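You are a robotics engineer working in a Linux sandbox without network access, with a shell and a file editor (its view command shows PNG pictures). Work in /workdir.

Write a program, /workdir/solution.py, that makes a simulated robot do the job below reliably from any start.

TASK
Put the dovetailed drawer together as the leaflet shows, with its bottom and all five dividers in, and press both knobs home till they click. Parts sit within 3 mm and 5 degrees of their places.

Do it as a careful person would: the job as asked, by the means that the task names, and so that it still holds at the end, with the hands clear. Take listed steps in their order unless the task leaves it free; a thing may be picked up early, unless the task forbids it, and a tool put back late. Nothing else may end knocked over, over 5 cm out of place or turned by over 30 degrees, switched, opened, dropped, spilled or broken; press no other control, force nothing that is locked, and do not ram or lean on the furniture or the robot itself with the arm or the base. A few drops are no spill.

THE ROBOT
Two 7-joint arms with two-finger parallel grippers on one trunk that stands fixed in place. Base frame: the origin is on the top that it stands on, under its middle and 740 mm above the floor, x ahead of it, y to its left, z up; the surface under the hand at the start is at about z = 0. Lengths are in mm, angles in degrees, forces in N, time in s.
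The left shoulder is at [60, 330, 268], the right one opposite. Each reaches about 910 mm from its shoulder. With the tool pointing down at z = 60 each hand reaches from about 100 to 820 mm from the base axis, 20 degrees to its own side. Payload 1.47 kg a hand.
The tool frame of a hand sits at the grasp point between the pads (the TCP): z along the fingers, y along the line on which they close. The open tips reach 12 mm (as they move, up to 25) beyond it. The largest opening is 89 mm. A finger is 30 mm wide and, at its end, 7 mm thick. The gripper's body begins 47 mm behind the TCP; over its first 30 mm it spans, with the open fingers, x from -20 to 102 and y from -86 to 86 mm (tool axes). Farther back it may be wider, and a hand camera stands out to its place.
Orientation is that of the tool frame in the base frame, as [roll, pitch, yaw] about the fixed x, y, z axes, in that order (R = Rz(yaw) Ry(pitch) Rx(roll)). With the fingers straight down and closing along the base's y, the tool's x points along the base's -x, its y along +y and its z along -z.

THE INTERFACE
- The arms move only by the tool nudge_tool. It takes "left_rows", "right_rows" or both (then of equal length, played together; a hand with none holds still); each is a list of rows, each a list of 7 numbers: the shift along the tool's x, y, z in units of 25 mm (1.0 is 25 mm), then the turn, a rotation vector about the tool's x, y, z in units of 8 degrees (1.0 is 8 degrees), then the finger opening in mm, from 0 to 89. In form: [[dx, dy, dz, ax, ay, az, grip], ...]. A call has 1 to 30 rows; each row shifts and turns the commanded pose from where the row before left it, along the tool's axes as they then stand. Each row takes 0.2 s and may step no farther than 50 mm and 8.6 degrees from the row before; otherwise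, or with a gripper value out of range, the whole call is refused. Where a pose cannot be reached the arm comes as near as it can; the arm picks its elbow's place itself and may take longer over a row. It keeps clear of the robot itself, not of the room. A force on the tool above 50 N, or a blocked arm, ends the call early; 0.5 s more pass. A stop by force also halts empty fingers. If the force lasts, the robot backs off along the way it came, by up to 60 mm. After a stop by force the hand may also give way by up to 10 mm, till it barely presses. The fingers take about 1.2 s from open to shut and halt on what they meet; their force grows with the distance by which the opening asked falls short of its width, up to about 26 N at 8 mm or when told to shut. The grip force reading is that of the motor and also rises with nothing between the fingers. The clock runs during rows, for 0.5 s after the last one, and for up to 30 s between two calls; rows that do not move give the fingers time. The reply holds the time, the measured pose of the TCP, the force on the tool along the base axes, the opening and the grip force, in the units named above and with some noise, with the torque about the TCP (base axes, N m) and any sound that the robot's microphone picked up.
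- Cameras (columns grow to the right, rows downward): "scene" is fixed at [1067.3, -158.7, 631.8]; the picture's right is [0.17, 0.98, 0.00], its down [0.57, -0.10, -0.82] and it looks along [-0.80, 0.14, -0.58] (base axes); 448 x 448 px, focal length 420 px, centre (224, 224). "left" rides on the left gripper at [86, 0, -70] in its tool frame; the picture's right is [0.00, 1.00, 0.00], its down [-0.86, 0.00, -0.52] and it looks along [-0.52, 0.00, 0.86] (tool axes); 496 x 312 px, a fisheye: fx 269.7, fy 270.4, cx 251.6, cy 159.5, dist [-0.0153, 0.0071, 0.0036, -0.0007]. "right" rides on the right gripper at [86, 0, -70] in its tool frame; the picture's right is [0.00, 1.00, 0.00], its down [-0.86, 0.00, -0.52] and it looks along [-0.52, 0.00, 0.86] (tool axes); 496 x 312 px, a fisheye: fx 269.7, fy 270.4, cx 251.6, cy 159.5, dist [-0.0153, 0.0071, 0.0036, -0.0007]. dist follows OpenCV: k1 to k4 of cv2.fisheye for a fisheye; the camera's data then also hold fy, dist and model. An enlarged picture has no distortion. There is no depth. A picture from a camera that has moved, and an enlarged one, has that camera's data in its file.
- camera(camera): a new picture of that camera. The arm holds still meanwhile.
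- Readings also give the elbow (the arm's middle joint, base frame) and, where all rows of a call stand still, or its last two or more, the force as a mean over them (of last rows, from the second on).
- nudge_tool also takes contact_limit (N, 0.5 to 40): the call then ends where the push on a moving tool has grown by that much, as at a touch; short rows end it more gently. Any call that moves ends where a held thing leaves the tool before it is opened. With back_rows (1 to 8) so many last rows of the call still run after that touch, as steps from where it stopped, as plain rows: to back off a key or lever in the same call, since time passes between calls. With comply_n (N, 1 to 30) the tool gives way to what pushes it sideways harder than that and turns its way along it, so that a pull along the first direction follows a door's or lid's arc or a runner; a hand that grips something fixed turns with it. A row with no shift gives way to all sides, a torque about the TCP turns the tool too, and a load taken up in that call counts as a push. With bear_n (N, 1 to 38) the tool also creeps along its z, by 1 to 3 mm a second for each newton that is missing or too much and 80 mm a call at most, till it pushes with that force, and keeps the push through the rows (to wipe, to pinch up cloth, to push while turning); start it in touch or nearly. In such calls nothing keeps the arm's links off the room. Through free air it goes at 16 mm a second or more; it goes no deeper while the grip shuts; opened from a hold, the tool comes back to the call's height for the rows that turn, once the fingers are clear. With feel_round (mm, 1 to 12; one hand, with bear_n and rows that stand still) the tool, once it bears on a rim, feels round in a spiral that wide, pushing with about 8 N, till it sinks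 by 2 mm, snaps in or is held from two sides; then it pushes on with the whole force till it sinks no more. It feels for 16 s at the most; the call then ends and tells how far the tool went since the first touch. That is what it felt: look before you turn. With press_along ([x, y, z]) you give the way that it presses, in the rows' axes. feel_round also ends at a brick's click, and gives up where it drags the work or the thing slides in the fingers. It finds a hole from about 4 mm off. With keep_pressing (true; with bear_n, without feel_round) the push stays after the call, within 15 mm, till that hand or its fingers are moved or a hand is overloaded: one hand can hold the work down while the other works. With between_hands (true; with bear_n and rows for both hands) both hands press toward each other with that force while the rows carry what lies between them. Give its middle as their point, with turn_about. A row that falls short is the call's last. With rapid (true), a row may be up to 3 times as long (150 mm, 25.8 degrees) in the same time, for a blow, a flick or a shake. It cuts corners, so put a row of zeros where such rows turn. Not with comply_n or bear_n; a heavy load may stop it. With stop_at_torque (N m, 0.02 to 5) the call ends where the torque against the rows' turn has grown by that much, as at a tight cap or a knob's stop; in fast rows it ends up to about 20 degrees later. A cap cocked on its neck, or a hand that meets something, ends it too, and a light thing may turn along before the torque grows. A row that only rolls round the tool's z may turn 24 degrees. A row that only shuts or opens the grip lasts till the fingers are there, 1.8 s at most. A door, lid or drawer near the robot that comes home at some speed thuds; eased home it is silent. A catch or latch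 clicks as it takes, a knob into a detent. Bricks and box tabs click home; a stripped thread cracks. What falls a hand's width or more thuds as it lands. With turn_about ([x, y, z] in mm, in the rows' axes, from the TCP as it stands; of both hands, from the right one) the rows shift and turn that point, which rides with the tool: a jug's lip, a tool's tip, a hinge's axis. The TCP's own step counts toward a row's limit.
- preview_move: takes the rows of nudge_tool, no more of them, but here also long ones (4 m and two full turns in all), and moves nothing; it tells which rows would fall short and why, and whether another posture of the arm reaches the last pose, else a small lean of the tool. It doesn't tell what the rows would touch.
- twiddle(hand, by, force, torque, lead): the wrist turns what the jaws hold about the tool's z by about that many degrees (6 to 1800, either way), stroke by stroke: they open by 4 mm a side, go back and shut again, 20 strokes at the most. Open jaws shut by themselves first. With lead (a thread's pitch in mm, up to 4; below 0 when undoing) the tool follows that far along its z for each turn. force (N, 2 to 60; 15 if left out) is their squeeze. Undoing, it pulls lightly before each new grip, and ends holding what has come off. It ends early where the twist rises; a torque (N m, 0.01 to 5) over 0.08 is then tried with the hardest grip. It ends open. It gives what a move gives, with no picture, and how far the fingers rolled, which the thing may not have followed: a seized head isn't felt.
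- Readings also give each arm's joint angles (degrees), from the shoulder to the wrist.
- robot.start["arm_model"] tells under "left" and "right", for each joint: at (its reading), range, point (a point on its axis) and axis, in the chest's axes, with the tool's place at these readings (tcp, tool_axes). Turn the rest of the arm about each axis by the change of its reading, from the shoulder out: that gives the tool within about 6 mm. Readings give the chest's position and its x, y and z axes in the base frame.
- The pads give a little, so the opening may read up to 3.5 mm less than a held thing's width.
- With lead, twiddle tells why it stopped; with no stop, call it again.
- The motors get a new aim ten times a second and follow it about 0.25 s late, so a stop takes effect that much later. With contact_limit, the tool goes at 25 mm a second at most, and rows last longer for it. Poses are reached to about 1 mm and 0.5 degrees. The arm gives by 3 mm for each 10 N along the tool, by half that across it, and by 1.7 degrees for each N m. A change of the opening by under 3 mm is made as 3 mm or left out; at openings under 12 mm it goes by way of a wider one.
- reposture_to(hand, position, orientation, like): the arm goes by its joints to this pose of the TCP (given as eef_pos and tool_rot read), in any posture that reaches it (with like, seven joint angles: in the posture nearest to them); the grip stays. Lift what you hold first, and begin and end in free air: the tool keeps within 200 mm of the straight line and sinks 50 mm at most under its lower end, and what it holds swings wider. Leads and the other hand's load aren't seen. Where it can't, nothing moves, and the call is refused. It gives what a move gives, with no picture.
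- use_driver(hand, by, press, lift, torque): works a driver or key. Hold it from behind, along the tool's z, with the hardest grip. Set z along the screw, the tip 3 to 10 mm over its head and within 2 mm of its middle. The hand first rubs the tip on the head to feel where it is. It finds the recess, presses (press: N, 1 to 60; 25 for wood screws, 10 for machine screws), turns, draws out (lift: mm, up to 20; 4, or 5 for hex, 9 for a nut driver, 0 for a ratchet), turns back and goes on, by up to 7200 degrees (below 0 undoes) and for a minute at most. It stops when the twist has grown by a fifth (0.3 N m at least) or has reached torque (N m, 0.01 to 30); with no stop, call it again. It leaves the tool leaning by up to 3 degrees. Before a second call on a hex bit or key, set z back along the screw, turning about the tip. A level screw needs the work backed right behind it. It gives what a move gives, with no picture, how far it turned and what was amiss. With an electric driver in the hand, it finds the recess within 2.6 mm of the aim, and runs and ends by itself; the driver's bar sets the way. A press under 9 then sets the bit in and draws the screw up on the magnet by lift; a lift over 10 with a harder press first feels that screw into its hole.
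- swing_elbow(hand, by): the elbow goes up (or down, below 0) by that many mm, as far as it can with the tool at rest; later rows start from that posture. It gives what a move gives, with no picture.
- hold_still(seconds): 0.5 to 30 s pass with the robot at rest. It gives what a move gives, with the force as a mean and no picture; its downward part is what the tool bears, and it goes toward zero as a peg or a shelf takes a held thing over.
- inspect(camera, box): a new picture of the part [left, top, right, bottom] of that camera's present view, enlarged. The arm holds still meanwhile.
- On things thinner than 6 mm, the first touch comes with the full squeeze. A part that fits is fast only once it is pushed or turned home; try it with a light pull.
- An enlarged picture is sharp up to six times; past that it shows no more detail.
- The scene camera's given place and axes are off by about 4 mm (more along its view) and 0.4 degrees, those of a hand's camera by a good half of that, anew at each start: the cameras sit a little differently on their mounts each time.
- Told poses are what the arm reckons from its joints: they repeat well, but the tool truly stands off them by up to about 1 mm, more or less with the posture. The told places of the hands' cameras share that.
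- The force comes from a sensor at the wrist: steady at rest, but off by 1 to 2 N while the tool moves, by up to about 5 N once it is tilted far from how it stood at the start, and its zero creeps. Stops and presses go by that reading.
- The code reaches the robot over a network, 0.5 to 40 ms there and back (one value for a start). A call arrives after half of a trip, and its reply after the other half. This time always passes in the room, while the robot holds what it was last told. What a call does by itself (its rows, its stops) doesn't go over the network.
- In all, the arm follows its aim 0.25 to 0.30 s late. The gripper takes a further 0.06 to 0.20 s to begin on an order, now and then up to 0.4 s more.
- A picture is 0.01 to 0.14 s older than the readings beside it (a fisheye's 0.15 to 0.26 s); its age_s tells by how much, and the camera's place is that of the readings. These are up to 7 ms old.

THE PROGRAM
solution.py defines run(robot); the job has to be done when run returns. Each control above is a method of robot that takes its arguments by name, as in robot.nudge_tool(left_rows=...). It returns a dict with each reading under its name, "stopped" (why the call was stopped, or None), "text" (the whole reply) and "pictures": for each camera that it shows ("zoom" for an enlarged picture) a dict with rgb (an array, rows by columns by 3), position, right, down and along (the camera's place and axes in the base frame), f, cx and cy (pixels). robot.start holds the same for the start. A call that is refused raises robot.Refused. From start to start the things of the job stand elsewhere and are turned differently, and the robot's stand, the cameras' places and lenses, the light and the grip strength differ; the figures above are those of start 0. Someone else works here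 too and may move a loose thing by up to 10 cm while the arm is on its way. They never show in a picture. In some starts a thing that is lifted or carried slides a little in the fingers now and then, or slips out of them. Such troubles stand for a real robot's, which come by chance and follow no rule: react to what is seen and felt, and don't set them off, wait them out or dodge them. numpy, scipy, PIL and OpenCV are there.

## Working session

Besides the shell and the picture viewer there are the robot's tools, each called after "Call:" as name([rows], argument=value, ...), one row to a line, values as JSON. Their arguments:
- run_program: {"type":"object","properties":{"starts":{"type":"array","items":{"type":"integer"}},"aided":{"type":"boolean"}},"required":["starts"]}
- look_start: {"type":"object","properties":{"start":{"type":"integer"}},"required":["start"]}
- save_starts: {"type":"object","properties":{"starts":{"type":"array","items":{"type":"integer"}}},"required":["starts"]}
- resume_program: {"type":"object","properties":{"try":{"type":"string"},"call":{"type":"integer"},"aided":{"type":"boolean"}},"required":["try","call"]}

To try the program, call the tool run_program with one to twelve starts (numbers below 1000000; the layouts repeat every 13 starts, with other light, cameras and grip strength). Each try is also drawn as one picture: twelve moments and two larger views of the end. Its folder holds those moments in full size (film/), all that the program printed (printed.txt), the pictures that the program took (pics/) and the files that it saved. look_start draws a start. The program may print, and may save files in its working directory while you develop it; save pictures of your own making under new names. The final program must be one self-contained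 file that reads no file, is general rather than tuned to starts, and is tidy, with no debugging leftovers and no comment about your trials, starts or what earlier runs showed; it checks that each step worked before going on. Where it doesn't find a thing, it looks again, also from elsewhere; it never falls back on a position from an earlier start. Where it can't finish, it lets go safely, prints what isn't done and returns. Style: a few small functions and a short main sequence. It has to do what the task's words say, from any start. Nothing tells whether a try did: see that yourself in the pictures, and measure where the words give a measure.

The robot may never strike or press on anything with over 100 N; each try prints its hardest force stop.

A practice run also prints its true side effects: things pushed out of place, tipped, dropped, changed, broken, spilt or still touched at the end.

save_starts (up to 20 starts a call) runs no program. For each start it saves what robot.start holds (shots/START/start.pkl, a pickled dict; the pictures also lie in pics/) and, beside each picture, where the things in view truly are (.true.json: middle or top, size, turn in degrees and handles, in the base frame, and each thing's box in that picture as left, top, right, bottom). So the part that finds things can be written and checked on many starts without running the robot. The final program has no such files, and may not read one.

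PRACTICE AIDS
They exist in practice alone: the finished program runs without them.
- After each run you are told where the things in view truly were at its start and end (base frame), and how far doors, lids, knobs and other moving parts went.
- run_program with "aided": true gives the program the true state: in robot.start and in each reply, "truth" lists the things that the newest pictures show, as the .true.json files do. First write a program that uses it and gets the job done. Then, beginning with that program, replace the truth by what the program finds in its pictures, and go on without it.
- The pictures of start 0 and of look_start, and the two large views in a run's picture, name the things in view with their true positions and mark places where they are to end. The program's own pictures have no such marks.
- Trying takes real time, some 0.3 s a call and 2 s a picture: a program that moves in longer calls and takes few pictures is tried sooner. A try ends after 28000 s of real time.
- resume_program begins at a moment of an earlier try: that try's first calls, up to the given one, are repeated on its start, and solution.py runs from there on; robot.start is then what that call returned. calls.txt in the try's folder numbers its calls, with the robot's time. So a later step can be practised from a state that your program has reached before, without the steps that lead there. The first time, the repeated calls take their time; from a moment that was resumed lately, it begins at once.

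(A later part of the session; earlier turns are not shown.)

```bash
cd /workdir; ls; wc -l src/*.py; cat build.py; cat dev/ed.py; cat src/a_geom.py src/b_parts.py
```

```text
build.py
dev
mont.py
pics
runs
shots
show.py
solution.py
src
start0
   65 src/a_geom.py
  141 src/b_parts.py
  207 src/c_vision.py
   60 src/d_chain.py
  200 src/e_arm.py
   53 src/f_ground.py
   95 src/g_cell.py
  128 src/h_find.py
  197 src/i_job.py
  110 src/j_hands.py
  137 src/k_fit.py
  249 src/l_steps.py
 1642 total
"""build.py [harness | run:call]: concatenates src/*.py (and dev harnesses) into solution.py"""
import glob,sys
s=''.join(open(f).read() for f in sorted(glob.glob('/workdir/src/[a-z]_*.py')))
for h in sys.argv[1:]: s+='\n'+(f'RESUME={h.split(":")[0]!r},{h.split(":")[1]}' if ':' in h else open(f'/workdir/dev/{h}.py').read())
open('/workdir/solution.py','w').write(s.rstrip()+'\n')
"""editing helpers that warn instead of stopping"""
def sub(f,a,b):
    s=open(f).read()
    if a not in s: print('MISSING',f,a[:70]); return
    open(f,'w').write(s.replace(a,b,1))
def cut(f,a,b,new):
    s=open(f).read()
    if a not in s or (b and b not in s[s.index(a):]): print('MISSING',f,a[:70]); return
    i=s.index(a); j=s.index(b,i) if b else len(s); open(f,'w').write(s[:i]+new+s[j:])
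from collections import namedtuple
from contextlib import contextmanager
from itertools import product

import cv2
import numpy as np
from scipy import ndimage
from scipy.spatial.transform import Rotation

inv = np.linalg.inv
norm = np.linalg.norm


class Trouble(Exception):
    """A step did not work."""


# ---------------------------------------------------------------- poses (4 x 4, mm and degrees)

def pose(x=0.0, y=0.0, z=0.0, rx=0.0, ry=0.0, rz=0.0):
    T = np.eye(4)
    T[:3, :3] = Rotation.from_euler("xyz", [rx, ry, rz], degrees=True).as_matrix()
    T[:3, 3] = x, y, z
    return T


def apply(T, points):
    return np.asarray(points, float) @ T[:3, :3].T + T[:3, 3]


def raised(T, height):
    return pose(z=height) @ T


def turn_of(R):
    return Rotation.from_matrix(R).as_rotvec()


def yaw_of(T):
    return np.degrees(np.arctan2(T[1, 0], T[0, 0]))


def angles_of(T):
    pitch = np.degrees(np.arctan2(-T[2, 0], np.hypot(T[0, 0], T[1, 0])))
    rest = inv(pose(ry=pitch, rz=yaw_of(T))) @ T
    return [float(angle) for angle in (np.degrees(np.arctan2(rest[2, 1], rest[1, 1])), pitch, yaw_of(T))]


def gap(A, B):
    """Distance and angle between two poses."""
    return norm(A[:3, 3] - B[:3, 3]), np.degrees(norm(turn_of(A[:3, :3].T @ B[:3, :3])))


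def between(A, B, step, turn):
    """Poses from A (left out) to B, no farther apart than step and turn."""
    distance, angle = gap(A, B)
    n, spin = max(1, int(np.ceil(max(distance / step, angle / turn)))), turn_of(A[:3, :3].T @ B[:3, :3])
    poses = np.linspace(A, B, n + 1)
    poses[:, :3, :3] = A[:3, :3] @ Rotation.from_rotvec(np.linspace(0 * spin, spin, n + 1)).as_matrix()
    return list(poses[1:])


DOWN = pose(ry=180)  # the tool pointing down, its camera looking along x


# ---------------------------------------------------------------- the parts
# A board has x along it, y through it and z up, from the middle of its lower edge.

class Body:
    """A rigid thing: edges to see it by, boxes that it fills, and its pose on a parent body."""

    def __init__(self, name, size=None, edges=(), boxes=(), local=None, parent=None):
        self.name, self.size, self.parent = name, size, parent
        self.local = np.eye(4) if local is None else local
        self.pivot = np.eye(4)  # its pose in the axes in which it is likely to shift and turn
        self.middle = np.array([0, 0, size[2] / 2 if size else 0])
        self.boxes = np.reshape(boxes, (-1, 2, 3)).astype(float)
        self.points, self.tangents = np.zeros((0, 3)), np.zeros((0, 3))
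        for a, b in np.array(edges, float):
            n = int(norm(b - a) / (5 if norm(b - a) > 20 else 1.7))
            self.points = np.vstack([self.points, a + (np.arange(n)[:, None] + 1) / (n + 1) * (b - a)])
            self.tangents = np.vstack([self.tangents, np.tile((b - a) / norm(b - a), (n, 1))])

    def world(self, fixed=()):
        T = fixed[self] if self in fixed else self.local
        return T if self.parent is None else self.parent.world(fixed) @ T

    def attach(self, parent):
        """Ride on another body from now on, without moving."""
        self.local = self.world() if parent is None else inv(parent.world()) @ self.world()
        self.parent = parent

    def rides(self, other):
        return self is other or self.parent is not None and self.parent.rides(other)

    def corners(self):
        return np.array(list(product(*self.boxes[0].T)))

    def outline(self, eye):
        return self.points, self.tangents


class Knob(Body):
    """A turned knob: x along its axis toward the peg, from the middle of the head's band."""

    PROFILE = np.array([(-7.5, 4), (-6.3, 8.5), (-3.6, 12.4), (3.4, 12.4), (9.6, 7.1), (12, 7), (15.2, 8.4), (17.5, 8.4),
                        (17.5, 4.85), (27.5, 4.85), (29.5, 3.6)])
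    LYING = pose(z=12.9, ry=15.5)

    def __init__(self):
        super().__init__("knob", (59, 25, 25), boxes=[((-5, -8, -8), (4, 8, 8)), ((4, -3, -3), (29, 3, 3))])
        self.pivot, self.middle, self.pressed = self.LYING, np.zeros(3), False
        self.points = np.repeat([(-4.0, 0, 0), (12, 0, 0), (27, 0, 0)], 7, axis=0)

    def outline(self, eye):
        """The silhouette as it appears from the eye: of its cones and rims, the points whose rays only graze it."""
        ring = lambda x, r, angle: np.stack(np.broadcast_arrays(x, r * np.cos(angle), r * np.sin(angle)), -1).reshape(-1, 3)
        a, b = self.PROFILE[:-1], self.PROFILE[1:]
        along, radius = np.vstack([a + s * (b - a) for s in (0.2, 0.5, 0.8)]).T
        dx, dr = np.tile((b - a) / norm(b - a, axis=1)[:, None], (3, 1)).T
        lean = (radius * dx + dr * (eye[0] - along)) / (np.hypot(*eye[1:]) * dx + 1e-9)
        angle = np.arctan2(eye[2], eye[1]) + np.outer([1, -1], np.arccos(np.clip(lean, -1, 1)))
        around = np.linspace(0, 2 * np.pi, 36, endpoint=False)[:, None]
        points = np.vstack([ring(along, radius, angle), ring(*self.PROFILE.T, around)])
        tangents = np.vstack([ring(dx, dr, angle), ring(0, np.ones(len(self.PROFILE)), around + np.pi / 2)])
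        rays = points[:, None] + np.arange(-35, 35, 0.5)[:, None] * ((points - eye) / norm(points - eye, axis=1)[:, None])[:, None]
        depth = np.interp(rays[..., 0], *self.PROFILE.T, left=0, right=0) - norm(rays[..., 1:], axis=2)
        keep = depth.max(1) < 0.06
        return points[keep], tangents[keep]


def loop(points):
    return list(zip(points, points[1:] + points[:1]))


def loft(*levels):
    """The edges of a solid that passes through these (z, outline) levels."""
    rings = [[(x, y, z) for x, y in outline] for z, outline in levels]
    return [edge for ring in rings for edge in loop(ring)] + [edge for a, b in zip(rings, rings[1:]) for edge in zip(a, b)]


def oblong(x, y):
    return [(-x, y), (x, y), (x, -y), (-x, -y)]


def tail(shoulder, end, neck, width):
    return [(shoulder, -neck / 2), (end, -width / 2), (end, width / 2), (shoulder, neck / 2)]


def notch(middle, face, mouth, root, depth):
    """A cut into a face, going toward +x."""
    floor = face - np.sign(face) * depth
    return [(middle - mouth / 2, face), (middle - root / 2, floor), (middle + root / 2, floor), (middle + mouth / 2, face)]


def make_front():
    sockets = notch(-SIDE_X, 9, 8, 11.8, 8.2) + notch(SIDE_X, 9, 8, 11.8, 8.2)
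    outline = [(-116, 9)] + sockets + [(116, 9), (116, -9), (-116, -9)]
    holes = [edge for x in (-HOLE_X, HOLE_X) for edge in
             loop([(x + 5.4 * np.cos(a), -9, HOLE_Z + 5.4 * np.sin(a)) for a in np.arange(8) * np.pi / 4])]
    return Body("front", (232, 18, 62), loft((0, outline), (62, outline)) + holes, [((-116, -9, 0), (116, 9, 62))])


def make_side(name, inner):
    """The tail points to -x; inner is the sign of y on the face with the slots and the groove."""
    y, root = 7 * inner, inner
    cuts = sum((notch(s - SIDE_Y, y, 5.6, 5.6, 3.3) for s in LONG_Y), []) + notch(BACK_Y - SIDE_Y, y, 7.5, 10.3, 6.2)
    outline, full = [(-68, y)] + cuts + [(76, y), (76, -y), (-68, -y)], tail(-68, -76, 7.6, 11.5)
    groove = [(76, y, 7.1), (76, root, 7.1), (76, root, 12.8), (76, y, 12.8), (-68, y, 12.8), (-68, y, 7.1)]
    edges = loft((0, outline), (62, outline)) + loop(groove) + loft((0, tail(-68, -74, 4.6, 7.6)), (8, full), (62, full))
    return Body(name, (152, 14, 62), edges, [((-68, -7, 0), (76, 7, 62)), ((-75.5, -4.5, 5), (-67, 4.5, 62))])


def make_back():
    edges = loft((0, oblong(89.5, 4.7)), (1.3, oblong(90.8, 6)), (48.7, oblong(90.8, 6)), (50, oblong(89.5, 4.7)))
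    for s in (-1, 1):
        thin, full = tail(90.8 * s, 94.5 * s, 4, 5.6), tail(90.8 * s, 96.5 * s, 7, 9.8)
        edges += loft((0, thin), (5, full), (45, full), (50, thin))
    return Body("back", (193, 12, 50), edges, [((-90.8, -6, 1), (90.8, 6, 49)), ((-96.5, -4.3, 5), (96.5, 4.3, 45))])


def make_sheet(name, length, height, slots=(), slot_z=0):
    """A 5 mm board with a bevelled lower edge, and 20 mm slots that open at slot_z."""
    x = length / 2
    edges = loft((0, oblong(x - 1.1, 1.4)), (1.1, oblong(x, 2.5)), (height, oblong(x, 2.5)))
    for wall in [s + d for s in slots for d in (-2.85, 2.85)]:
        edges += loop([(wall, -2.5, slot_z), (wall, 2.5, slot_z), (wall, 2.5, 20), (wall, -2.5, 20)])
    return Body(name, (length, 5, height), edges, [((-x, -2.5, 0.6), (x, 2.5, height))])


def make_rack():
    """The rack, with y toward its far end, and the sheets that stand in it: the bottom, bevel up, then the dividers."""
    rack = Body("rack", (92, 216, 26), boxes=[((-46, -108, 0), (46, 108, 26))])
    sheets = [make_sheet("bottom", 193, 143)] + [make_sheet("long divider", 188, 40, SHORT_X, 40) for _ in LONG_Y]
    sheets += [make_sheet("short divider", 117, 40, np.subtract(LONG_Y, np.mean(LONG_Y)), 0) for _ in SHORT_X]
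    sheets[0].pivot = pose(z=143, rx=180)
    for k, sheet in enumerate(sheets):
        sheet.parent, sheet.local = rack, pose(0, 90 - 36 * k, 12) @ sheet.pivot
    return rack, sheets


# The drawer has x along its front, y to the rear and z up, from the foot of the front's inner face.
SIDE_X, SIDE_Y, BACK_Y, HOLE_X, HOLE_Z = 98, 68, 124, 48, 35
LONG_Y, SHORT_X = (39.3, 78.7), (-45.5, 0, 45.5)
```

```bash
cd /workdir; cat src/c_vision.py src/d_chain.py
```

```text
# ---------------------------------------------------------------- seeing

def camera_pose(picture):
    T = pose(*picture["position"])
    T[:3, :3] = Rotation.from_matrix(np.transpose([picture[k] for k in ("right", "down", "along")])).as_matrix()
    return T


class View:
    """A picture, with the camera that took it and the poses that the hands had."""

    def __init__(self, picture, camera, hands):
        self.picture, self.camera, self.hands = picture, camera, hands
        r, g, b = np.log(cv2.GaussianBlur(picture["rgb"].astype(np.float32), (0, 0), 0.7) + 25).transpose(2, 0, 1)
        self.tones = np.dstack([(r + 2 * g + b) / 4, 1.3 * (r - b)])

    def prepare(self, bodies, balls):
        """Make a wide view fit for searching: note the table's colour and mask the robot's own body."""
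        r, _, b = np.log(cv2.GaussianBlur(self.picture["rgb"].astype(np.float32), (0, 0), 0.8) + 8).transpose(2, 0, 1)
        self.redness, own = r - b, self.covered(bodies, 3).astype(np.uint8)
        for centre, radius in balls:
            seen = apply(self.frame(), centre)
            if seen[2] > radius:
                size = self.picture["f"] * np.arcsin(radius / norm(seen))
                cv2.circle(own, self.project([centre])[0].astype(int).tolist(), int(size), 1, -1)
        self.own = own > 0
        counts, edges = np.histogram(self.redness[~self.own], 50, (-0.55, -0.05))
        self.camera.table_tones.append(edges[np.argmax(ndimage.gaussian_filter1d(counts, 3, mode="constant"))])
        return self

    def warmth(self):
        """How much redder than the table top each pixel is; NaN where the robot itself is in the way."""
        return np.where(self.own, np.nan, self.redness - np.median(self.camera.table_tones))

    def covered(self, bodies, margin):
        """The pixels that the boxes of these bodies cover, grown by a margin (mm)."""
        mask, corners = np.zeros(self.tones.shape[:2], np.uint8), np.indices((2, 2, 2)).reshape(3, -1).T
        for body in bodies:
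            for low, high in body.boxes + np.array([[-margin], [margin]]):
                long = np.arange(3) == np.argmax(high - low)
                for k in range(6):
                    piece = low + np.where(long, (corners + k) / 6, corners) * (high - low)
                    if apply(self.frame(body), piece)[:, 2].min() > 5:
                        cv2.fillConvexPoly(mask, cv2.convexHull(np.rint(self.project(piece, body)).astype(np.int32)), 1)
        return mask > 0

    def frame(self, body=None):
        """From the body's axes, or the base's, to the camera's."""
        T = inv(self.camera.world(self.hands))
        return T if body is None else T @ body.world(self.hands)

    def project(self, points, body=None):
        p, (x, y, z) = self.picture, apply(self.frame(body), points).T
        if p.get("model") == "fisheye":
            radius = np.hypot(x, y) + 1e-9
            angle = np.arctan2(radius, z)
            scale = angle * np.polyval([*p["dist"][::-1], 1], np.minimum(angle, 1.3) ** 2) / radius
        else:
            scale = 1 / np.maximum(z, 1e-3)
        return np.stack([p["f"] * x * scale + p["cx"] - 0.5, p.get("fy", p["f"]) * y * scale + p["cy"] - 0.5], -1)

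    def inside(self, pixels, margin=2):
        return ((pixels > margin) & (pixels < np.array(self.tones.shape[1::-1]) - 1 - margin)).all(-1)

    def hidden(self, points, bodies):
        """Which points (base frame) lie behind a box of these bodies."""
        eye, behind = self.camera.world(self.hands)[:3, 3], np.zeros(len(points), bool)
        for body in bodies:
            T = inv(body.world(self.hands))
            start = apply(T, eye)
            ray = apply(T, points) - start + 1e-9
            for low, high in body.boxes:
                t = (np.array([low + 0.3, high - 0.3])[:, None] - start) / ray
                behind |= np.maximum(t.min(0).max(1), 0) < np.minimum(t.max(0).min(1), 1)
        return behind


def sample(image, pixels, border=cv2.BORDER_REPLICATE):
    return cv2.remap(image, pixels.astype(np.float32), None, cv2.INTER_LINEAR, borderMode=border)


class Trace:
    """The visible edge points of one body in one view, and the contrast found across each of them."""

    OFFSETS = np.linspace(-1, 1, 61)

    def __init__(self, view, body, bodies, reach):
        self.view, self.body = view, body
        eye = inv(view.frame(body))[:3, 3]
        points, tangents = body.outline(eye)
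        pixels = view.project(points, body)
        along = view.project(points + tangents, body) - pixels
        per_mm = view.picture["f"] / norm(points - eye, axis=1)
        keep = view.inside(pixels, 4) & (norm(along, axis=1) > 0.15 * per_mm)
        keep[keep] = ~view.hidden(apply(body.world(view.hands), points[keep]), bodies)
        self.points, self.pixels, self.per_mm = points[keep], pixels[keep], per_mm[keep]
        self.along = along[keep] / norm(along[keep], axis=1)[:, None]
        self.across = self.along[:, ::-1] * (1, -1)
        self.span = np.maximum(reach * self.per_mm, 2.5)

    def contrast(self):
        line = self.pixels[:, None] + (self.span[:, None] * self.OFFSETS)[..., None] * self.across[:, None]
        step = (np.maximum(self.span / 30, 0.7)[:, None] * self.across)[:, None]
        change = sum(sample(self.view.tones, line + side + step) - sample(self.view.tones, line + side - step)
                     for side in (self.along[:, None], -self.along[:, None]))
        return norm(change, axis=2) * self.view.inside(line)

    def shift(self):
        """How far the points now lie from where they were traced, in spans."""
        return ((self.view.project(self.points, self.body) - self.pixels) * self.across).sum(1) / self.span


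def vote(contrast, slopes, start):
    """The step of the unknowns that lays the most points on edges, by a random search."""
    moving = slopes.any(1)
    if not moving.any():
        return 0
    rng, rows, slopes = np.random.default_rng(0), np.arange(moving.sum()), slopes[moving]
    worth = np.pad(contrast[moving] / (contrast[moving] + 0.25), ((0, 0), (1, 1)))
    best = np.zeros(len(start))
    for spread in (1.5, 1, 1, 0.3):
        shape = (700, len(start))
        steps = best + rng.normal(size=shape) * spread * 0.1 ** rng.integers(0, 3, shape)
        steps[0] = best
        cells = np.clip(np.rint(steps @ slopes.T * 30).astype(int) + 31, 0, 62)
        best = steps[np.argmax(worth[rows, cells].mean(1) - 0.004 * ((steps + start) ** 2).sum(1))]
    return best


def settle(contrast, slopes, start, span, per_mm):
    """The step of the unknowns that best lays the points on the nearest strong edges."""
    peak = np.argmax(contrast[:, 1:-1] * (contrast[:, 1:-1] >= np.maximum(contrast[:, 2:], contrast[:, :-2]))
                     * np.exp(-Trace.OFFSETS[1:-1] ** 2 * 1.5), 1) + 1
    strength, found = contrast[np.arange(len(peak)), peak], Trace.OFFSETS[peak] * span
    slopes, step = slopes * span[:, None], np.zeros(len(start))
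    noise = np.hypot(0.5, 0.15 * per_mm)
    for width in (4, 2, 1.5, 1.5):
        weight = strength ** 2 / (strength ** 2 + 0.02) / (1 + ((found - slopes @ step) / noise / width) ** 2) ** 2
        pull = slopes.T * weight / noise ** 2 / 4
        step = np.linalg.solve(pull @ slopes + np.eye(len(start)), pull @ found - start)
    return step, (strength > 0.1) & (abs(found - slopes @ step) < 2 * noise)


def fit(views, bodies, free, search=0, shown=None):
    """Shift the free bodies till the edges of the shown ones lie on the pictures' edges.

    free gives for each body how unsure its six coordinates are; search is how far (mm) to look first.
    Returns for each shown body which of its visible edge points were found.
    """
    shown = shown or [b for b in bodies if any(b.rides(f) for f in free) and len(b.points)]
    origin = {b: b.local for b in free}
    unsure = np.array(list(free.values()), float)

    def place(x):
        moves = unsure.copy()
        moves[unsure > 0] *= x
        for body, move in zip(free, moves):
            body.local = origin[body] @ inv(body.pivot) @ pose(*move) @ body.pivot

    x = np.zeros((unsure > 0).sum())
    for reach in ([search, search, search / 3] if search else []) + [2, 1.2, 0.8]:
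        traces = [t for t in (Trace(v, b, bodies, reach) for v in views for b in shown) if len(t.points)]
        if not traces:
            return {b: np.zeros(0, bool) for b in shown}
        contrast, slopes = np.vstack([t.contrast() for t in traces]), []
        for nudge in 0.05 * np.eye(len(x)):
            place(x + nudge)
            slopes.append(np.hstack([t.shift() for t in traces]) / 0.05)
        if reach > 2:
            for mine in (np.nonzero(unsure)[0] == k for k in range(len(free))):
                x[mine] += vote(contrast, np.transpose(slopes)[:, mine], x[mine])
        else:
            step, found = settle(contrast, np.transpose(slopes), x, np.hstack([t.span for t in traces]),
                                 np.hstack([t.per_mm for t in traces]))
            x = x + step
        place(x)
    owner = np.hstack([[shown.index(t.body)] * len(t.points) for t in traces])
    return {b: found[owner == i] for i, b in enumerate(shown)}


def share(found):
    return found.sum() / max(len(found), 20)


def weight(found):
    """The evidence for a fit: the edge points found against those missed."""
    return (found - 0.45).sum()


def refit(views, bodies, free, search):
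    """Fit, and search farther where a free body is seen badly. Returns the share of each body's edges that was found."""
    before, found = [b.local for b in free], fit(views, bodies, free, search)
    poor = [b for b in found if (b in free or b.name == "front") and len(found[b]) > 20 and share(found[b]) < 0.7]
    if poor:
        first = [b.local for b in free]
        for body, local in zip(free, before):
            body.local = local
        fit(views, bodies, {b: np.multiply(free[b], 3 if any(p.rides(b) for p in poor) else 1) for b in free}, 12)
        second = fit(views, bodies, free, 3)
        if sum(map(weight, second.values())) > sum(map(weight, found.values())) + 10:
            found = second
        else:
            for body, local in zip(free, first):
                body.local = local
    return {b: share(found[b]) for b in found}


# ---------------------------------------------------------------- the arms

class Chain:
    """Kinematics of one arm; angles in degrees, any number of postures at once."""

    def __init__(self, model, chest):
        self.range = np.array(model["range"])
        self.zero = np.array(model["at"])
        self.axis = np.array(model["axis"]) / norm(model["axis"], axis=1)[:, None]
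        self.point = np.array(model["point"]) + chest
        self.tool = pose(*(model["tcp"] + chest))
        self.tool[:3, :3] = Rotation.from_matrix(np.transpose(model["tool_axes"])).as_matrix()
        M = self.links(np.zeros((1, 7)))[0]
        self.axis = np.einsum("jab,jb->ja", M[:7, :3, :3], self.axis)
        self.point = np.einsum("jab,jb->ja", M[:7, :3, :3], self.point) + M[:7, :3, 3]
        self.tool, self.zero = M[7], np.zeros(7)

    def links(self, q):
        """How each of the seven links has moved from the zero posture, then the tool's pose."""
        a = np.radians(q - self.zero)[..., None, None]
        K = np.cross(np.eye(3), self.axis[:, None, :])
        S = np.tile(np.eye(4), (len(q), 8, 1, 1))
        S[:, :7, :3, :3] += np.sin(a) * K + (1 - np.cos(a)) * (K @ K)
        S[:, :7, :3, 3] = self.point - np.einsum("njab,jb->nja", S[:, :7, :3, :3], self.point)
        S[:, 7] = self.tool
        for j in range(1, 8):
            S[:, j] = S[:, j - 1] @ S[:, j]
        return S

    def solve(self, T, q, steps=40):
        """Postures near q that put the tool at T, and which of them do."""
        for _ in range(steps):
            M = self.links(q)
            tcp = M[:, 7]
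            miss = np.hstack([(T[..., :3, 3] - tcp[:, :3, 3]) / 300,
                              turn_of(T[..., :3, :3] @ tcp[:, :3, :3].transpose(0, 2, 1))])
            size = norm(miss, axis=1)
            axis = np.einsum("njab,jb->nja", M[:, :7, :3, :3], self.axis)
            point = np.einsum("njab,jb->nja", M[:, :7, :3, :3], self.point) + M[:, :7, :3, 3]
            J = np.concatenate([np.cross(axis, tcp[:, None, :3, 3] - point) / 300, axis], axis=2)
            ease = np.radians(np.clip(q, self.range[:, 0] + 12, self.range[:, 1] - 12) - q) * 0.3
            want = miss * np.minimum(1, 0.4 / (size + 1e-9))[:, None] - np.einsum("nja,nj->na", J, ease)
            gain = np.linalg.solve(J.transpose(0, 2, 1) @ J + 2e-4 * np.eye(6), want[..., None])
            q = np.clip(q + np.degrees((J @ gain)[..., 0] + ease), *self.range.T)
        return q, size < 2e-3

    def seeds(self, T):
        """A spread of elbow-up postures that face T."""
        d = T[:3, 3] - 200 * T[:3, 2] - self.point[0]
        facing = np.degrees(np.arctan2(d[1], d[0])) * self.axis[0, 2]
        return np.array([[facing - swing, -20, swing, 130, roll, 70, wrist] for swing in (-90, -40, 0, 40, 90)
                         for roll in (-70, 0, 70) for wrist in (-120, 0, 120)], float)

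    def strain(self, q):
        """How awkward postures are: near a stop, wrist straight, or elbow swung far out."""
        margin = np.minimum(q - self.range[:, 0], self.range[:, 1] - q)
        return ((np.maximum(0, 1 - margin / 20) ** 2).sum(1) * 4 + np.maximum(0, 1 - abs(q[:, 5]) / 25) ** 2 * 2
                + (q[:, 2] / 90) ** 2 + (q[:, 4] / 150) ** 2 + (np.maximum(0, abs(q[:, 1]) - 50) / 40) ** 2)
```

```bash
cd /workdir; cat src/e_arm.py src/f_ground.py src/g_cell.py
```

```text
def tip_reach(opening):
    """How far the fingertips reach beyond the TCP."""
    return np.interp(opening, (25, 40, 60, 89), (25, 24.1, 20.8, 12.4))


def hand_shape(opening):
    """Balls (x, y, z, radius) and boxes that cover a hand, in its tool frame."""
    y, tip, knuckle = opening / 2, tip_reach(opening), np.interp(opening, (0, 36, 89), (44, 60, 79))
    balls = [(0, 0, -70, 24), (86, 0, -70, 24), (55, 0, -95, 24), (-55, 0, -110, 24)]
    boxes = [((-22, -52, -150), (22, 52, -47))]
    for s in (-1, 1):
        balls += [(x, s * (y + out), tip - z, r) for x in (-10, 0, 10) for out, z, r in ((3.5, 4, 4), (6, 16, 7), (6, 29, 7))]
        balls += [(0, s * (y + 12), tip - 46, 14), (0, s * (y + 26), tip - 63, 14), (0, s * knuckle, -43 - y ** 2 / 73, 12)]
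        balls += [(-9, s * 39, -60, 15), (9, s * 39, -60, 15), (0, s * 30, -75, 24), (0, s * 15, -105, 42)]
        boxes += [np.sort([(-17, s * (y - 1.5), tip + 2), (17, s * (y + 10), tip - 42)], 0),
                  np.sort([(-12, s * y, tip - 4), (12, s * (y + 17), -50)], 0)]
    return np.array(balls), np.array(boxes)


def spacing(a, b):
    """All distances between two stacks of point sets."""
    return np.sqrt(abs((a ** 2).sum(2)[:, :, None] - 2 * a @ b.transpose(0, 2, 1) + (b ** 2).sum(2)[:, None]))


class Arm:
    """One arm with its hand and camera: its readings, its moves and what they would run into."""

    def __init__(self, cell, name):
        start = cell.robot.start
        self.cell, self.name, self.hand = cell, name, Body(name)
        self.held, self.home, self.watching, self.heard, self.refused = None, None, False, "", []
        self.chain = Chain(start["arm_model"][name], np.array(start["chest position"]))
        self.read(start)
        self.aim, self.grip = self.hand.local, min(89, self.opening)
        self.mount = inv(self.hand.local) @ camera_pose(start["pictures"][name])
        self.camera = Body("camera", local=self.mount, parent=self.hand)
        self.camera.table_tones = []
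        self.witness = Body("witness", parent=self.camera)  # the camera as it stands for the other arm's reckoning
        _, shoulder, upper, elbow, _, wrist, flange = self.chain.point
        aside, bend = np.array([0, 1.0, 0]), flange - (0, 0, 97)
        tubes = [(0, shoulder * (1, 1, 0.2), shoulder, 62, 4), (1, shoulder + 60 * aside, shoulder + (0, 30, 70), 58, 2),
                 (1, shoulder + (0, 0, 140), upper, 58, 3), (2, upper, elbow, 62, 2), (3, elbow, wrist, 55, 6),
                 (3, elbow + 75 * aside, elbow + (-50, 50, 70), 52, 2), (4, wrist, wrist + 40 * aside, 48, 2),
                 (5, bend, flange, 50, 3)]
        self.link = np.array([link for link, _, _, _, n in tubes for _ in range(n)])
        self.tubes = np.array([(*p, r) for _, a, b, r, n in tubes for p in np.linspace(a, b, n)])

    def read(self, reply):
        get = lambda key: np.array(reply[f"{self.name}_{key}"])
        self.hand.local = pose(*get("eef_pos"), *get("tool_rot"))
        self.q, self.force, self.opening = get("joint angles"), get("ft_force"), float(get("opening"))
        self.hand.boxes = hand_shape(self.opening)[1]

    @property
    def other(self):
        return next(arm for arm in self.cell.arms if arm is not self)

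    def balls(self, q, opening, load=None):
        """Centres and radii of balls that cover the arm in each posture, with the part that it carries."""
        hand = hand_shape(opening)[0]
        if load is not None:
            hand = np.vstack([hand, np.insert(apply(load.local, load.points[::7]), 3, 3, axis=1)])
        balls = np.vstack([self.tubes, hand])
        M = self.chain.links(q)[:, np.r_[self.link, [7] * len(hand)]]
        return np.einsum("nbij,bj->nbi", M[..., :3, :3], balls[:, :3]) + M[..., :3, 3], balls[:, 3]

    def clash(self, q, opening, load=None, bodies=None, other_q=None, margin=0):
        """How deeply each posture runs into things; 0 where it is clear."""
        centres, radii = self.balls(q, opening, load)
        base, base_radii, centres, radii = centres[:, :6], radii[:6], centres[:, 6:], radii[6:] + margin
        room = np.full(centres.shape[:2], 1e3)
        for body in self.cell.bodies if bodies is None else bodies:
            if body.rides(self.hand) or body is self.other.hand:
                continue
            local = apply(inv(body.world()), centres)
            for low, high in body.boxes:
                out = np.maximum(low - local, local - high)
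                room = np.minimum(room, norm(np.maximum(out, 0), axis=2) + np.minimum(out.max(2), 0))
        theirs, sizes = self.other.balls(np.array([self.other.q if other_q is None else other_q]), self.other.opening)
        room = np.minimum(room, (spacing(centres, theirs) - sizes - 10).min(2))
        far = len(self.tubes) - 9
        room[:, far:] = np.minimum(room[:, far:], (spacing(centres[:, far:], base) - base_radii - 20 + margin).min(2))
        return (np.maximum(radii - room, 0) ** 2).sum(1) / 25 + self.cell.ground.risk(centres, radii)

    def plan(self, poses, opening, **scene):
        """The cost and the postures of the best way to lead the tool through these poses."""
        q, ok = self.chain.solve(poses[0], np.vstack([self.chain.seeds(poses[0]), self.q]))
        if not ok.any():
            return 1e4, None
        q, path, cost = q[ok], [], 0
        steps = [poses[0]] + [T for A, B in zip(poses, poses[1:]) for T in between(A, B, 50, 15)]
        for T in steps:
            q, ok = self.chain.solve(T, q, 6)
            cost = np.maximum(cost, 1e4 * ~ok + self.chain.strain(q) + self.clash(q, opening, **scene))
            path.append(q)
        cost = cost + sum(60 * (abs(q - bad).max(1) < 25) for bad in self.refused)
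        best = np.argmin(cost + abs(q - self.q).max(1) / 400)
        return cost[best], np.array(path)[:, best]

    def route(self, goal, attempt):
        """Postures to pass through, straight in the joints, to come to the goal clear of everything."""
        def cost(ways):
            along = np.linspace(0, 1, 12)[:, None]
            q = (ways[:, :-1, None] * (1 - along) + ways[:, 1:, None] * along).reshape(-1, 7)
            clash = self.clash(q, self.opening, self.held, margin=12).reshape(len(ways), -1)
            excess = np.maximum(clash - np.linspace(clash[:, 0], clash[:, -1], clash.shape[1]).T, 0).max(1)
            strain = self.chain.strain(q).reshape(len(ways), -1).mean(1)
            return excess + strain + norm(np.diff(ways, axis=1), axis=2).sum(1) / 150, excess

        way, rng = np.linspace(self.q, goal, 4), np.random.default_rng(attempt)
        way[1:3] += rng.normal(size=7) * 6 * attempt
        for spread in (15, 30, 20, 50, 10, 30, 10, 20):
            if cost(way[None])[1][0] < 2:
                break
            ways = np.tile(way, (40, 1, 1))
            ways[1:, 1:3] += (rng.normal(size=(39, 1, 7)) + rng.normal(size=(39, 2, 7)) / 2) * spread * rng.random((39, 1, 1))
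            ways = np.clip(ways, *self.chain.range.T)
            way = ways[np.argmin(cost(ways)[0])]
        return way[[0, -1]] if np.allclose(way, np.linspace(self.q, goal, 4)) else way

    def swing(self, goal):
        """Go by the joints to a posture; where the robot refuses a leg, try another route in shorter legs."""
        self.watching = False
        for attempt in range(4):
            way, leg = self.route(goal, attempt), 30 if attempt else 70
            if all(self.take_posture(q) for a, b in zip(way, way[1:])
                   for q in np.linspace(a, b, int(abs(b - a).max() // leg) + 2)[1:]):
                return
        self.refused.append(goal)
        raise Trouble(f"the {self.name} arm is refused its way")

    def take_posture(self, q):
        T = self.chain.links(q[None])[0, 7]
        try:
            reply = self.cell.call("reposture_to", hand=self.name, position=T[:3, 3].tolist(),
                                   orientation=angles_of(T), like=q.tolist())
        except self.cell.robot.Refused:
            return False
        self.aim = self.hand.local if reply["stopped"] else T
        self.check_hold()
        if reply["stopped"]:
            raise Trouble(f"the {self.name} arm was stopped: {reply['stopped']}")
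        return True

    def move(self, *poses, step=30, turn=6, grip=None, wait=0, **options):
        """Lead the tool straight through these poses. Returns False if a touch ended the move."""
        self.grip = self.grip if grip is None else grip
        path = [self.aim] + [T for A, B in zip((self.aim, *poses), poses) for T in between(A, B, step, turn)]
        path += path[-1:] * wait
        shifts = [inv(A) @ B for A, B in zip(path, path[1:])]
        rows = [[*(S[:3, 3] / 25).tolist(), *(np.degrees(turn_of(S[:3, :3])) / 8).tolist(), self.grip] for S in shifts]
        for first in range(0, len(rows), 30):
            reply = self.cell.call("nudge_tool", **{f"{self.name}_rows": rows[first:first + 30]}, **options)
            goal, self.heard = path[min(first + 30, len(rows))], self.heard + str(reply.get("heard", ""))
            stopped = reply["stopped"] or gap(goal, self.hand.local)[0] > 12
            self.aim = self.hand.local if stopped or "bear_n" in options else goal
            self.check_hold()
            if stopped:
                return False
        return True

    def check_hold(self):
        if self.held and self.opening < 1.5:
            part, self.held = self.held, None
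            part.attach(None)
            raise Trouble(f"the {part.name} has slipped out of the {self.name} hand")

    def steer(self, T, point=(0, 0, 0), along=(0, 0, 1)):
        """Go to a pose, till a point of the tool is on the line through its place. Returns the offset of the aim."""
        offset = np.zeros(3)
        for _ in range(6):
            self.move(pose(*offset) @ T, step=15, turn=3)
            miss = apply(T, point) - apply(self.hand.local, point)
            if norm(np.cross(miss, along)) < 0.4:
                break
            offset = np.clip(offset + 0.7 * miss, -1.5, 1.5)
        return self.aim @ inv(T)

    def look(self, *spots, camera=None):
        """Views from the hand's camera: the whole picture, and an enlarged one for each (point, width) in it."""
        def view(picture):
            hands = {self.hand: camera_pose(picture) @ inv(self.mount), self.other.hand: self.other.hand.local}
            return View(picture, camera or self.camera, hands)

        self.cell.call("hold_still", seconds=0.5)
        views = [view(self.cell.robot.camera(camera=self.name)["pictures"][self.name])]
        whole, frame = views[0], np.array(views[0].tones.shape[1::-1])
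        for point, width in (spot for spot in spots if whole.inside(whole.project([spot[0]]), -20)[0]):
            half = np.clip(width / 2 * whole.picture["f"] / norm(apply(whole.frame(), point)), 40, frame[1] / 2)
            middle = np.clip(whole.project([point])[0], half, frame - half)
            box = [*(middle - half).tolist(), *(middle + half).tolist()]
            views.append(view(self.cell.robot.inspect(camera=self.name, box=box)["pictures"]["zoom"]))
        return views

    def scan(self):
        """A wide view to search in."""
        balls = [ball for arm in self.cell.arms for ball in zip(arm.balls(arm.q[None], 0)[0][0], arm.tubes[:, 3] - 5)]
        return self.look()[0].prepare([self.cell.stand, self.hand, self.other.hand], balls)


# ---------------------------------------------------------------- the table and what stands on it

class Ground:
    """How high things may stand over each spot: a place is empty if the table or the floor shows through it."""

    CELL, TALL = 10, 280
    CORNER = np.array([-300, -800, 0])
    SPOTS = np.stack(np.meshgrid(np.arange(-300, 900, 10), np.arange(-800, 800, 10), 0, indexing="ij"), -1)[:, :, 0]

    def __init__(self, room, views=(), known=()):
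        self.height = np.full(self.SPOTS.shape[:2], float(self.TALL))
        top, floor = np.zeros((2, *self.height.shape))
        beside = self.under(known, 18)
        for view in views:
            warmth, behind = view.warmth(), view.covered(known, 7)
            clear, known_clear = (ndimage.binary_opening((warmth < 0.11) | mask, iterations=2) for mask in (False, behind))
            for z in (0, 15, 30, 45, 60, 80, 100, 130, 160, 200, 240):
                empty = self.lookup(view, clear + 0.4 * known_clear, z) > np.where(beside, 0.2, 0.7)
                self.height[empty & (self.height > z)] = z
            top += self.lookup(view, (abs(warmth) < 0.15) | behind, 0)
            floor += self.lookup(view, warmth < -0.28, 0)
        self.table = (top > 0.5) & (floor < 0.5)
        solid = np.arange(0, 420, self.CELL) < self.height[..., None]
        self.field = self.CELL * (ndimage.distance_transform_edt(~solid) - 0.5
                                  - np.minimum(ndimage.distance_transform_edt(solid), 3))
        around = self.SPOTS[ndimage.binary_dilation(ndimage.binary_opening(self.table, iterations=2), iterations=7)]
        outline = cv2.convexHull(((np.vstack([room, around]) - self.CORNER)[:, 1::-1] / self.CELL).astype(np.int32))
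        inside = cv2.fillConvexPoly(np.zeros(top.shape, np.uint8), outline, 1) | (floor > 0.5)
        self.walls = self.CELL * (ndimage.distance_transform_edt(inside) - ndimage.distance_transform_edt(1 - inside))

    def under(self, bodies, margin):
        """The spots that lie under these bodies, or no more than the margin beside them."""
        mask = np.zeros(self.height.shape, bool)
        for body in bodies:
            local = apply(inv(body.world()), self.SPOTS + body.world()[:3, 3] * (0, 0, 1))[..., :2]
            for low, high in body.boxes:
                mask |= ((local > low[:2] - margin) & (local < high[:2] + margin)).all(-1)
        return mask

    def lookup(self, view, image, z):
        pixels = view.project((self.SPOTS + (0, 0, z)).reshape(-1, 3)).reshape(*self.height.shape, 2)
        return sample(image.astype(np.float32), pixels, cv2.BORDER_CONSTANT)

    def at(self, grid, points):
        cells = np.moveaxis((points - self.CORNER) / self.CELL, -1, 0)[:grid.ndim]
        return ndimage.map_coordinates(grid.astype(float, copy=False), cells, order=1, mode="nearest")

    def risk(self, centres, radii):
        """The cost of balls that reach into places not seen to be empty, or to where a wall may be."""
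        room = np.minimum(self.at(self.field, centres), self.at(self.walls, centres))
        return (np.maximum(radii - room, 0) ** 2).sum(-1) / 150


HOPELESS = 300


def looking(spot, yaw, dip=90):
    """The pose of an upright camera at the spot that looks along the yaw, so many degrees downward."""
    return pose(*spot, ry=dip - 90, rz=yaw) @ pose(rx=180, rz=-90)


class Cell:
    """The robot and all that it knows of its table."""

    def __init__(self, robot):
        self.robot = robot
        self.arms = [Arm(self, "left"), Arm(self, "right")]
        self.stand = Body("stand", boxes=[((-70, -44, 0), (80, 44, 130)), ((-22, -22, 0), (22, 22, 900))])
        self.top = Body("table", boxes=[((-2000, -2000, -100), (2000, 2000, -1))])
        self.parts, self.views, self.close_views = [], [], []
        ring = np.array([(np.cos(a), np.sin(a), 0) for a in np.arange(12) * np.pi / 6])
        self.room = np.vstack([centre + radius * ring for arm in self.arms for centre, radius in
                               ((arm.chain.point[0], 200), (arm.aim[:3, 3], 130), (arm.chain.point[0] + (300, 0, 0), 130))])
        self.ground = Ground(self.room)
        for arm in self.arms:
            arm.home = arm.plan([pose(*(arm.chain.point[0] * (1, 1, 0) + (290, 0, 400))) @ DOWN], 89, other_q=np.zeros(7))[1][0]

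    @property
    def bodies(self):
        return self.parts + [self.stand, self.top] + [arm.hand for arm in self.arms]

    def call(self, tool, **arguments):
        reply = getattr(self.robot, tool)(**arguments)
        for arm in self.arms:
            arm.read(reply)
        return reply

    def rest(self, arm):
        if abs(arm.q - arm.home).max() > 5:
            arm.swing(arm.home)

    def go(self, arm, poses, opening, alone=True):
        """Swing an arm to the last of these poses, in a posture from which it can go back through them all."""
        if alone and not arm.other.held:
            self.rest(arm.other)
        cost, path = arm.plan(poses, opening)
        if cost > HOPELESS:
            raise Trouble(f"the {arm.name} arm finds no clear way")
        arm.swing(path[-1])

    def gaze(self, arms, target, yaws, dips):
        """Bring the camera of one of these arms to look at a point, best along these yaws. Returns that arm, or None."""
        best = 15, None, None
        for off, dip, distance, roll in product((0, 25, -25, 50, -50), dips, (260, 340), (180, 0)):
            loss = abs(off) / 15 + (dip != dips[0]) + (distance - 260) / 60
            for arm, yaw in product(arms, yaws) if loss + 1 < best[0] else ():
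                camera = looking(target, yaw + off, dip) @ pose(z=-distance, rz=roll) @ pose(rx=-8)
                cost, path = arm.plan([camera @ inv(arm.mount)], 0, margin=20, other_q=None if arm.other.held else arm.other.home)
                best = min(best, (cost + loss, arm, path), key=lambda entry: entry[0])
        _, arm, path = best
        if arm:
            if not arm.other.held:
                self.rest(arm.other)
            arm.move(grip=0, wait=1)
            arm.swing(path[0])
        return arm

    def watch(self, arm, target, yaws):
        """Let the other hand's camera look on from the side at a point where this arm is about to work."""
        if self.gaze([arm.other], target, yaws, (30, 45)):
            arm.other.watching, arm.other.witness.local = True, np.eye(4)

    def survey(self):
        """Look down on the table from a net of places, going outward as far as the table is seen to go."""
        spots = [np.array([x, y, 450.0]) for x in (130, 330, 530) for y in range(-600, 700, 200)]
        self.views, self.close_views, near = [], [], np.indices((15, 15, 1)).reshape(3, -1).T * 10 - (70, 70, 0)
        for arm in sorted(self.arms, key=lambda a: a.aim[2, 3]):
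            arm.move(pose(z=max(0, 340 - arm.aim[2, 3])) @ arm.aim, grip=89, wait=1)
            self.views.append(arm.scan())
        self.rest(self.arms[1])
        for arm, side in zip(self.arms, (1, -1)):
            mine = [s for s in spots if s[1] * side >= 0 and norm(s[:2]) > 150]
            while True:
                self.ground = Ground(self.room, self.views, self.parts)
                ready = [s for s in mine if self.ground.at(self.ground.table, s + near).mean() > 0.25]
                if not ready:
                    break
                spot = min(ready, key=lambda s: norm(s - arm.camera.world()[:3, 3]))
                mine = [s for s in mine if s is not spot]
                facing = np.degrees(np.arctan2(*(spot - arm.chain.point[0])[1::-1]))
                plans = [arm.plan([looking(spot, facing + yaw) @ inv(arm.mount)], 89) for yaw in (0, 60, -60, 180)]
                cost, path = min(plans, key=lambda plan: plan[0])
                if cost < 12:
                    arm.swing(path[0])
                    self.views.append(arm.scan())
            self.rest(arm)
```

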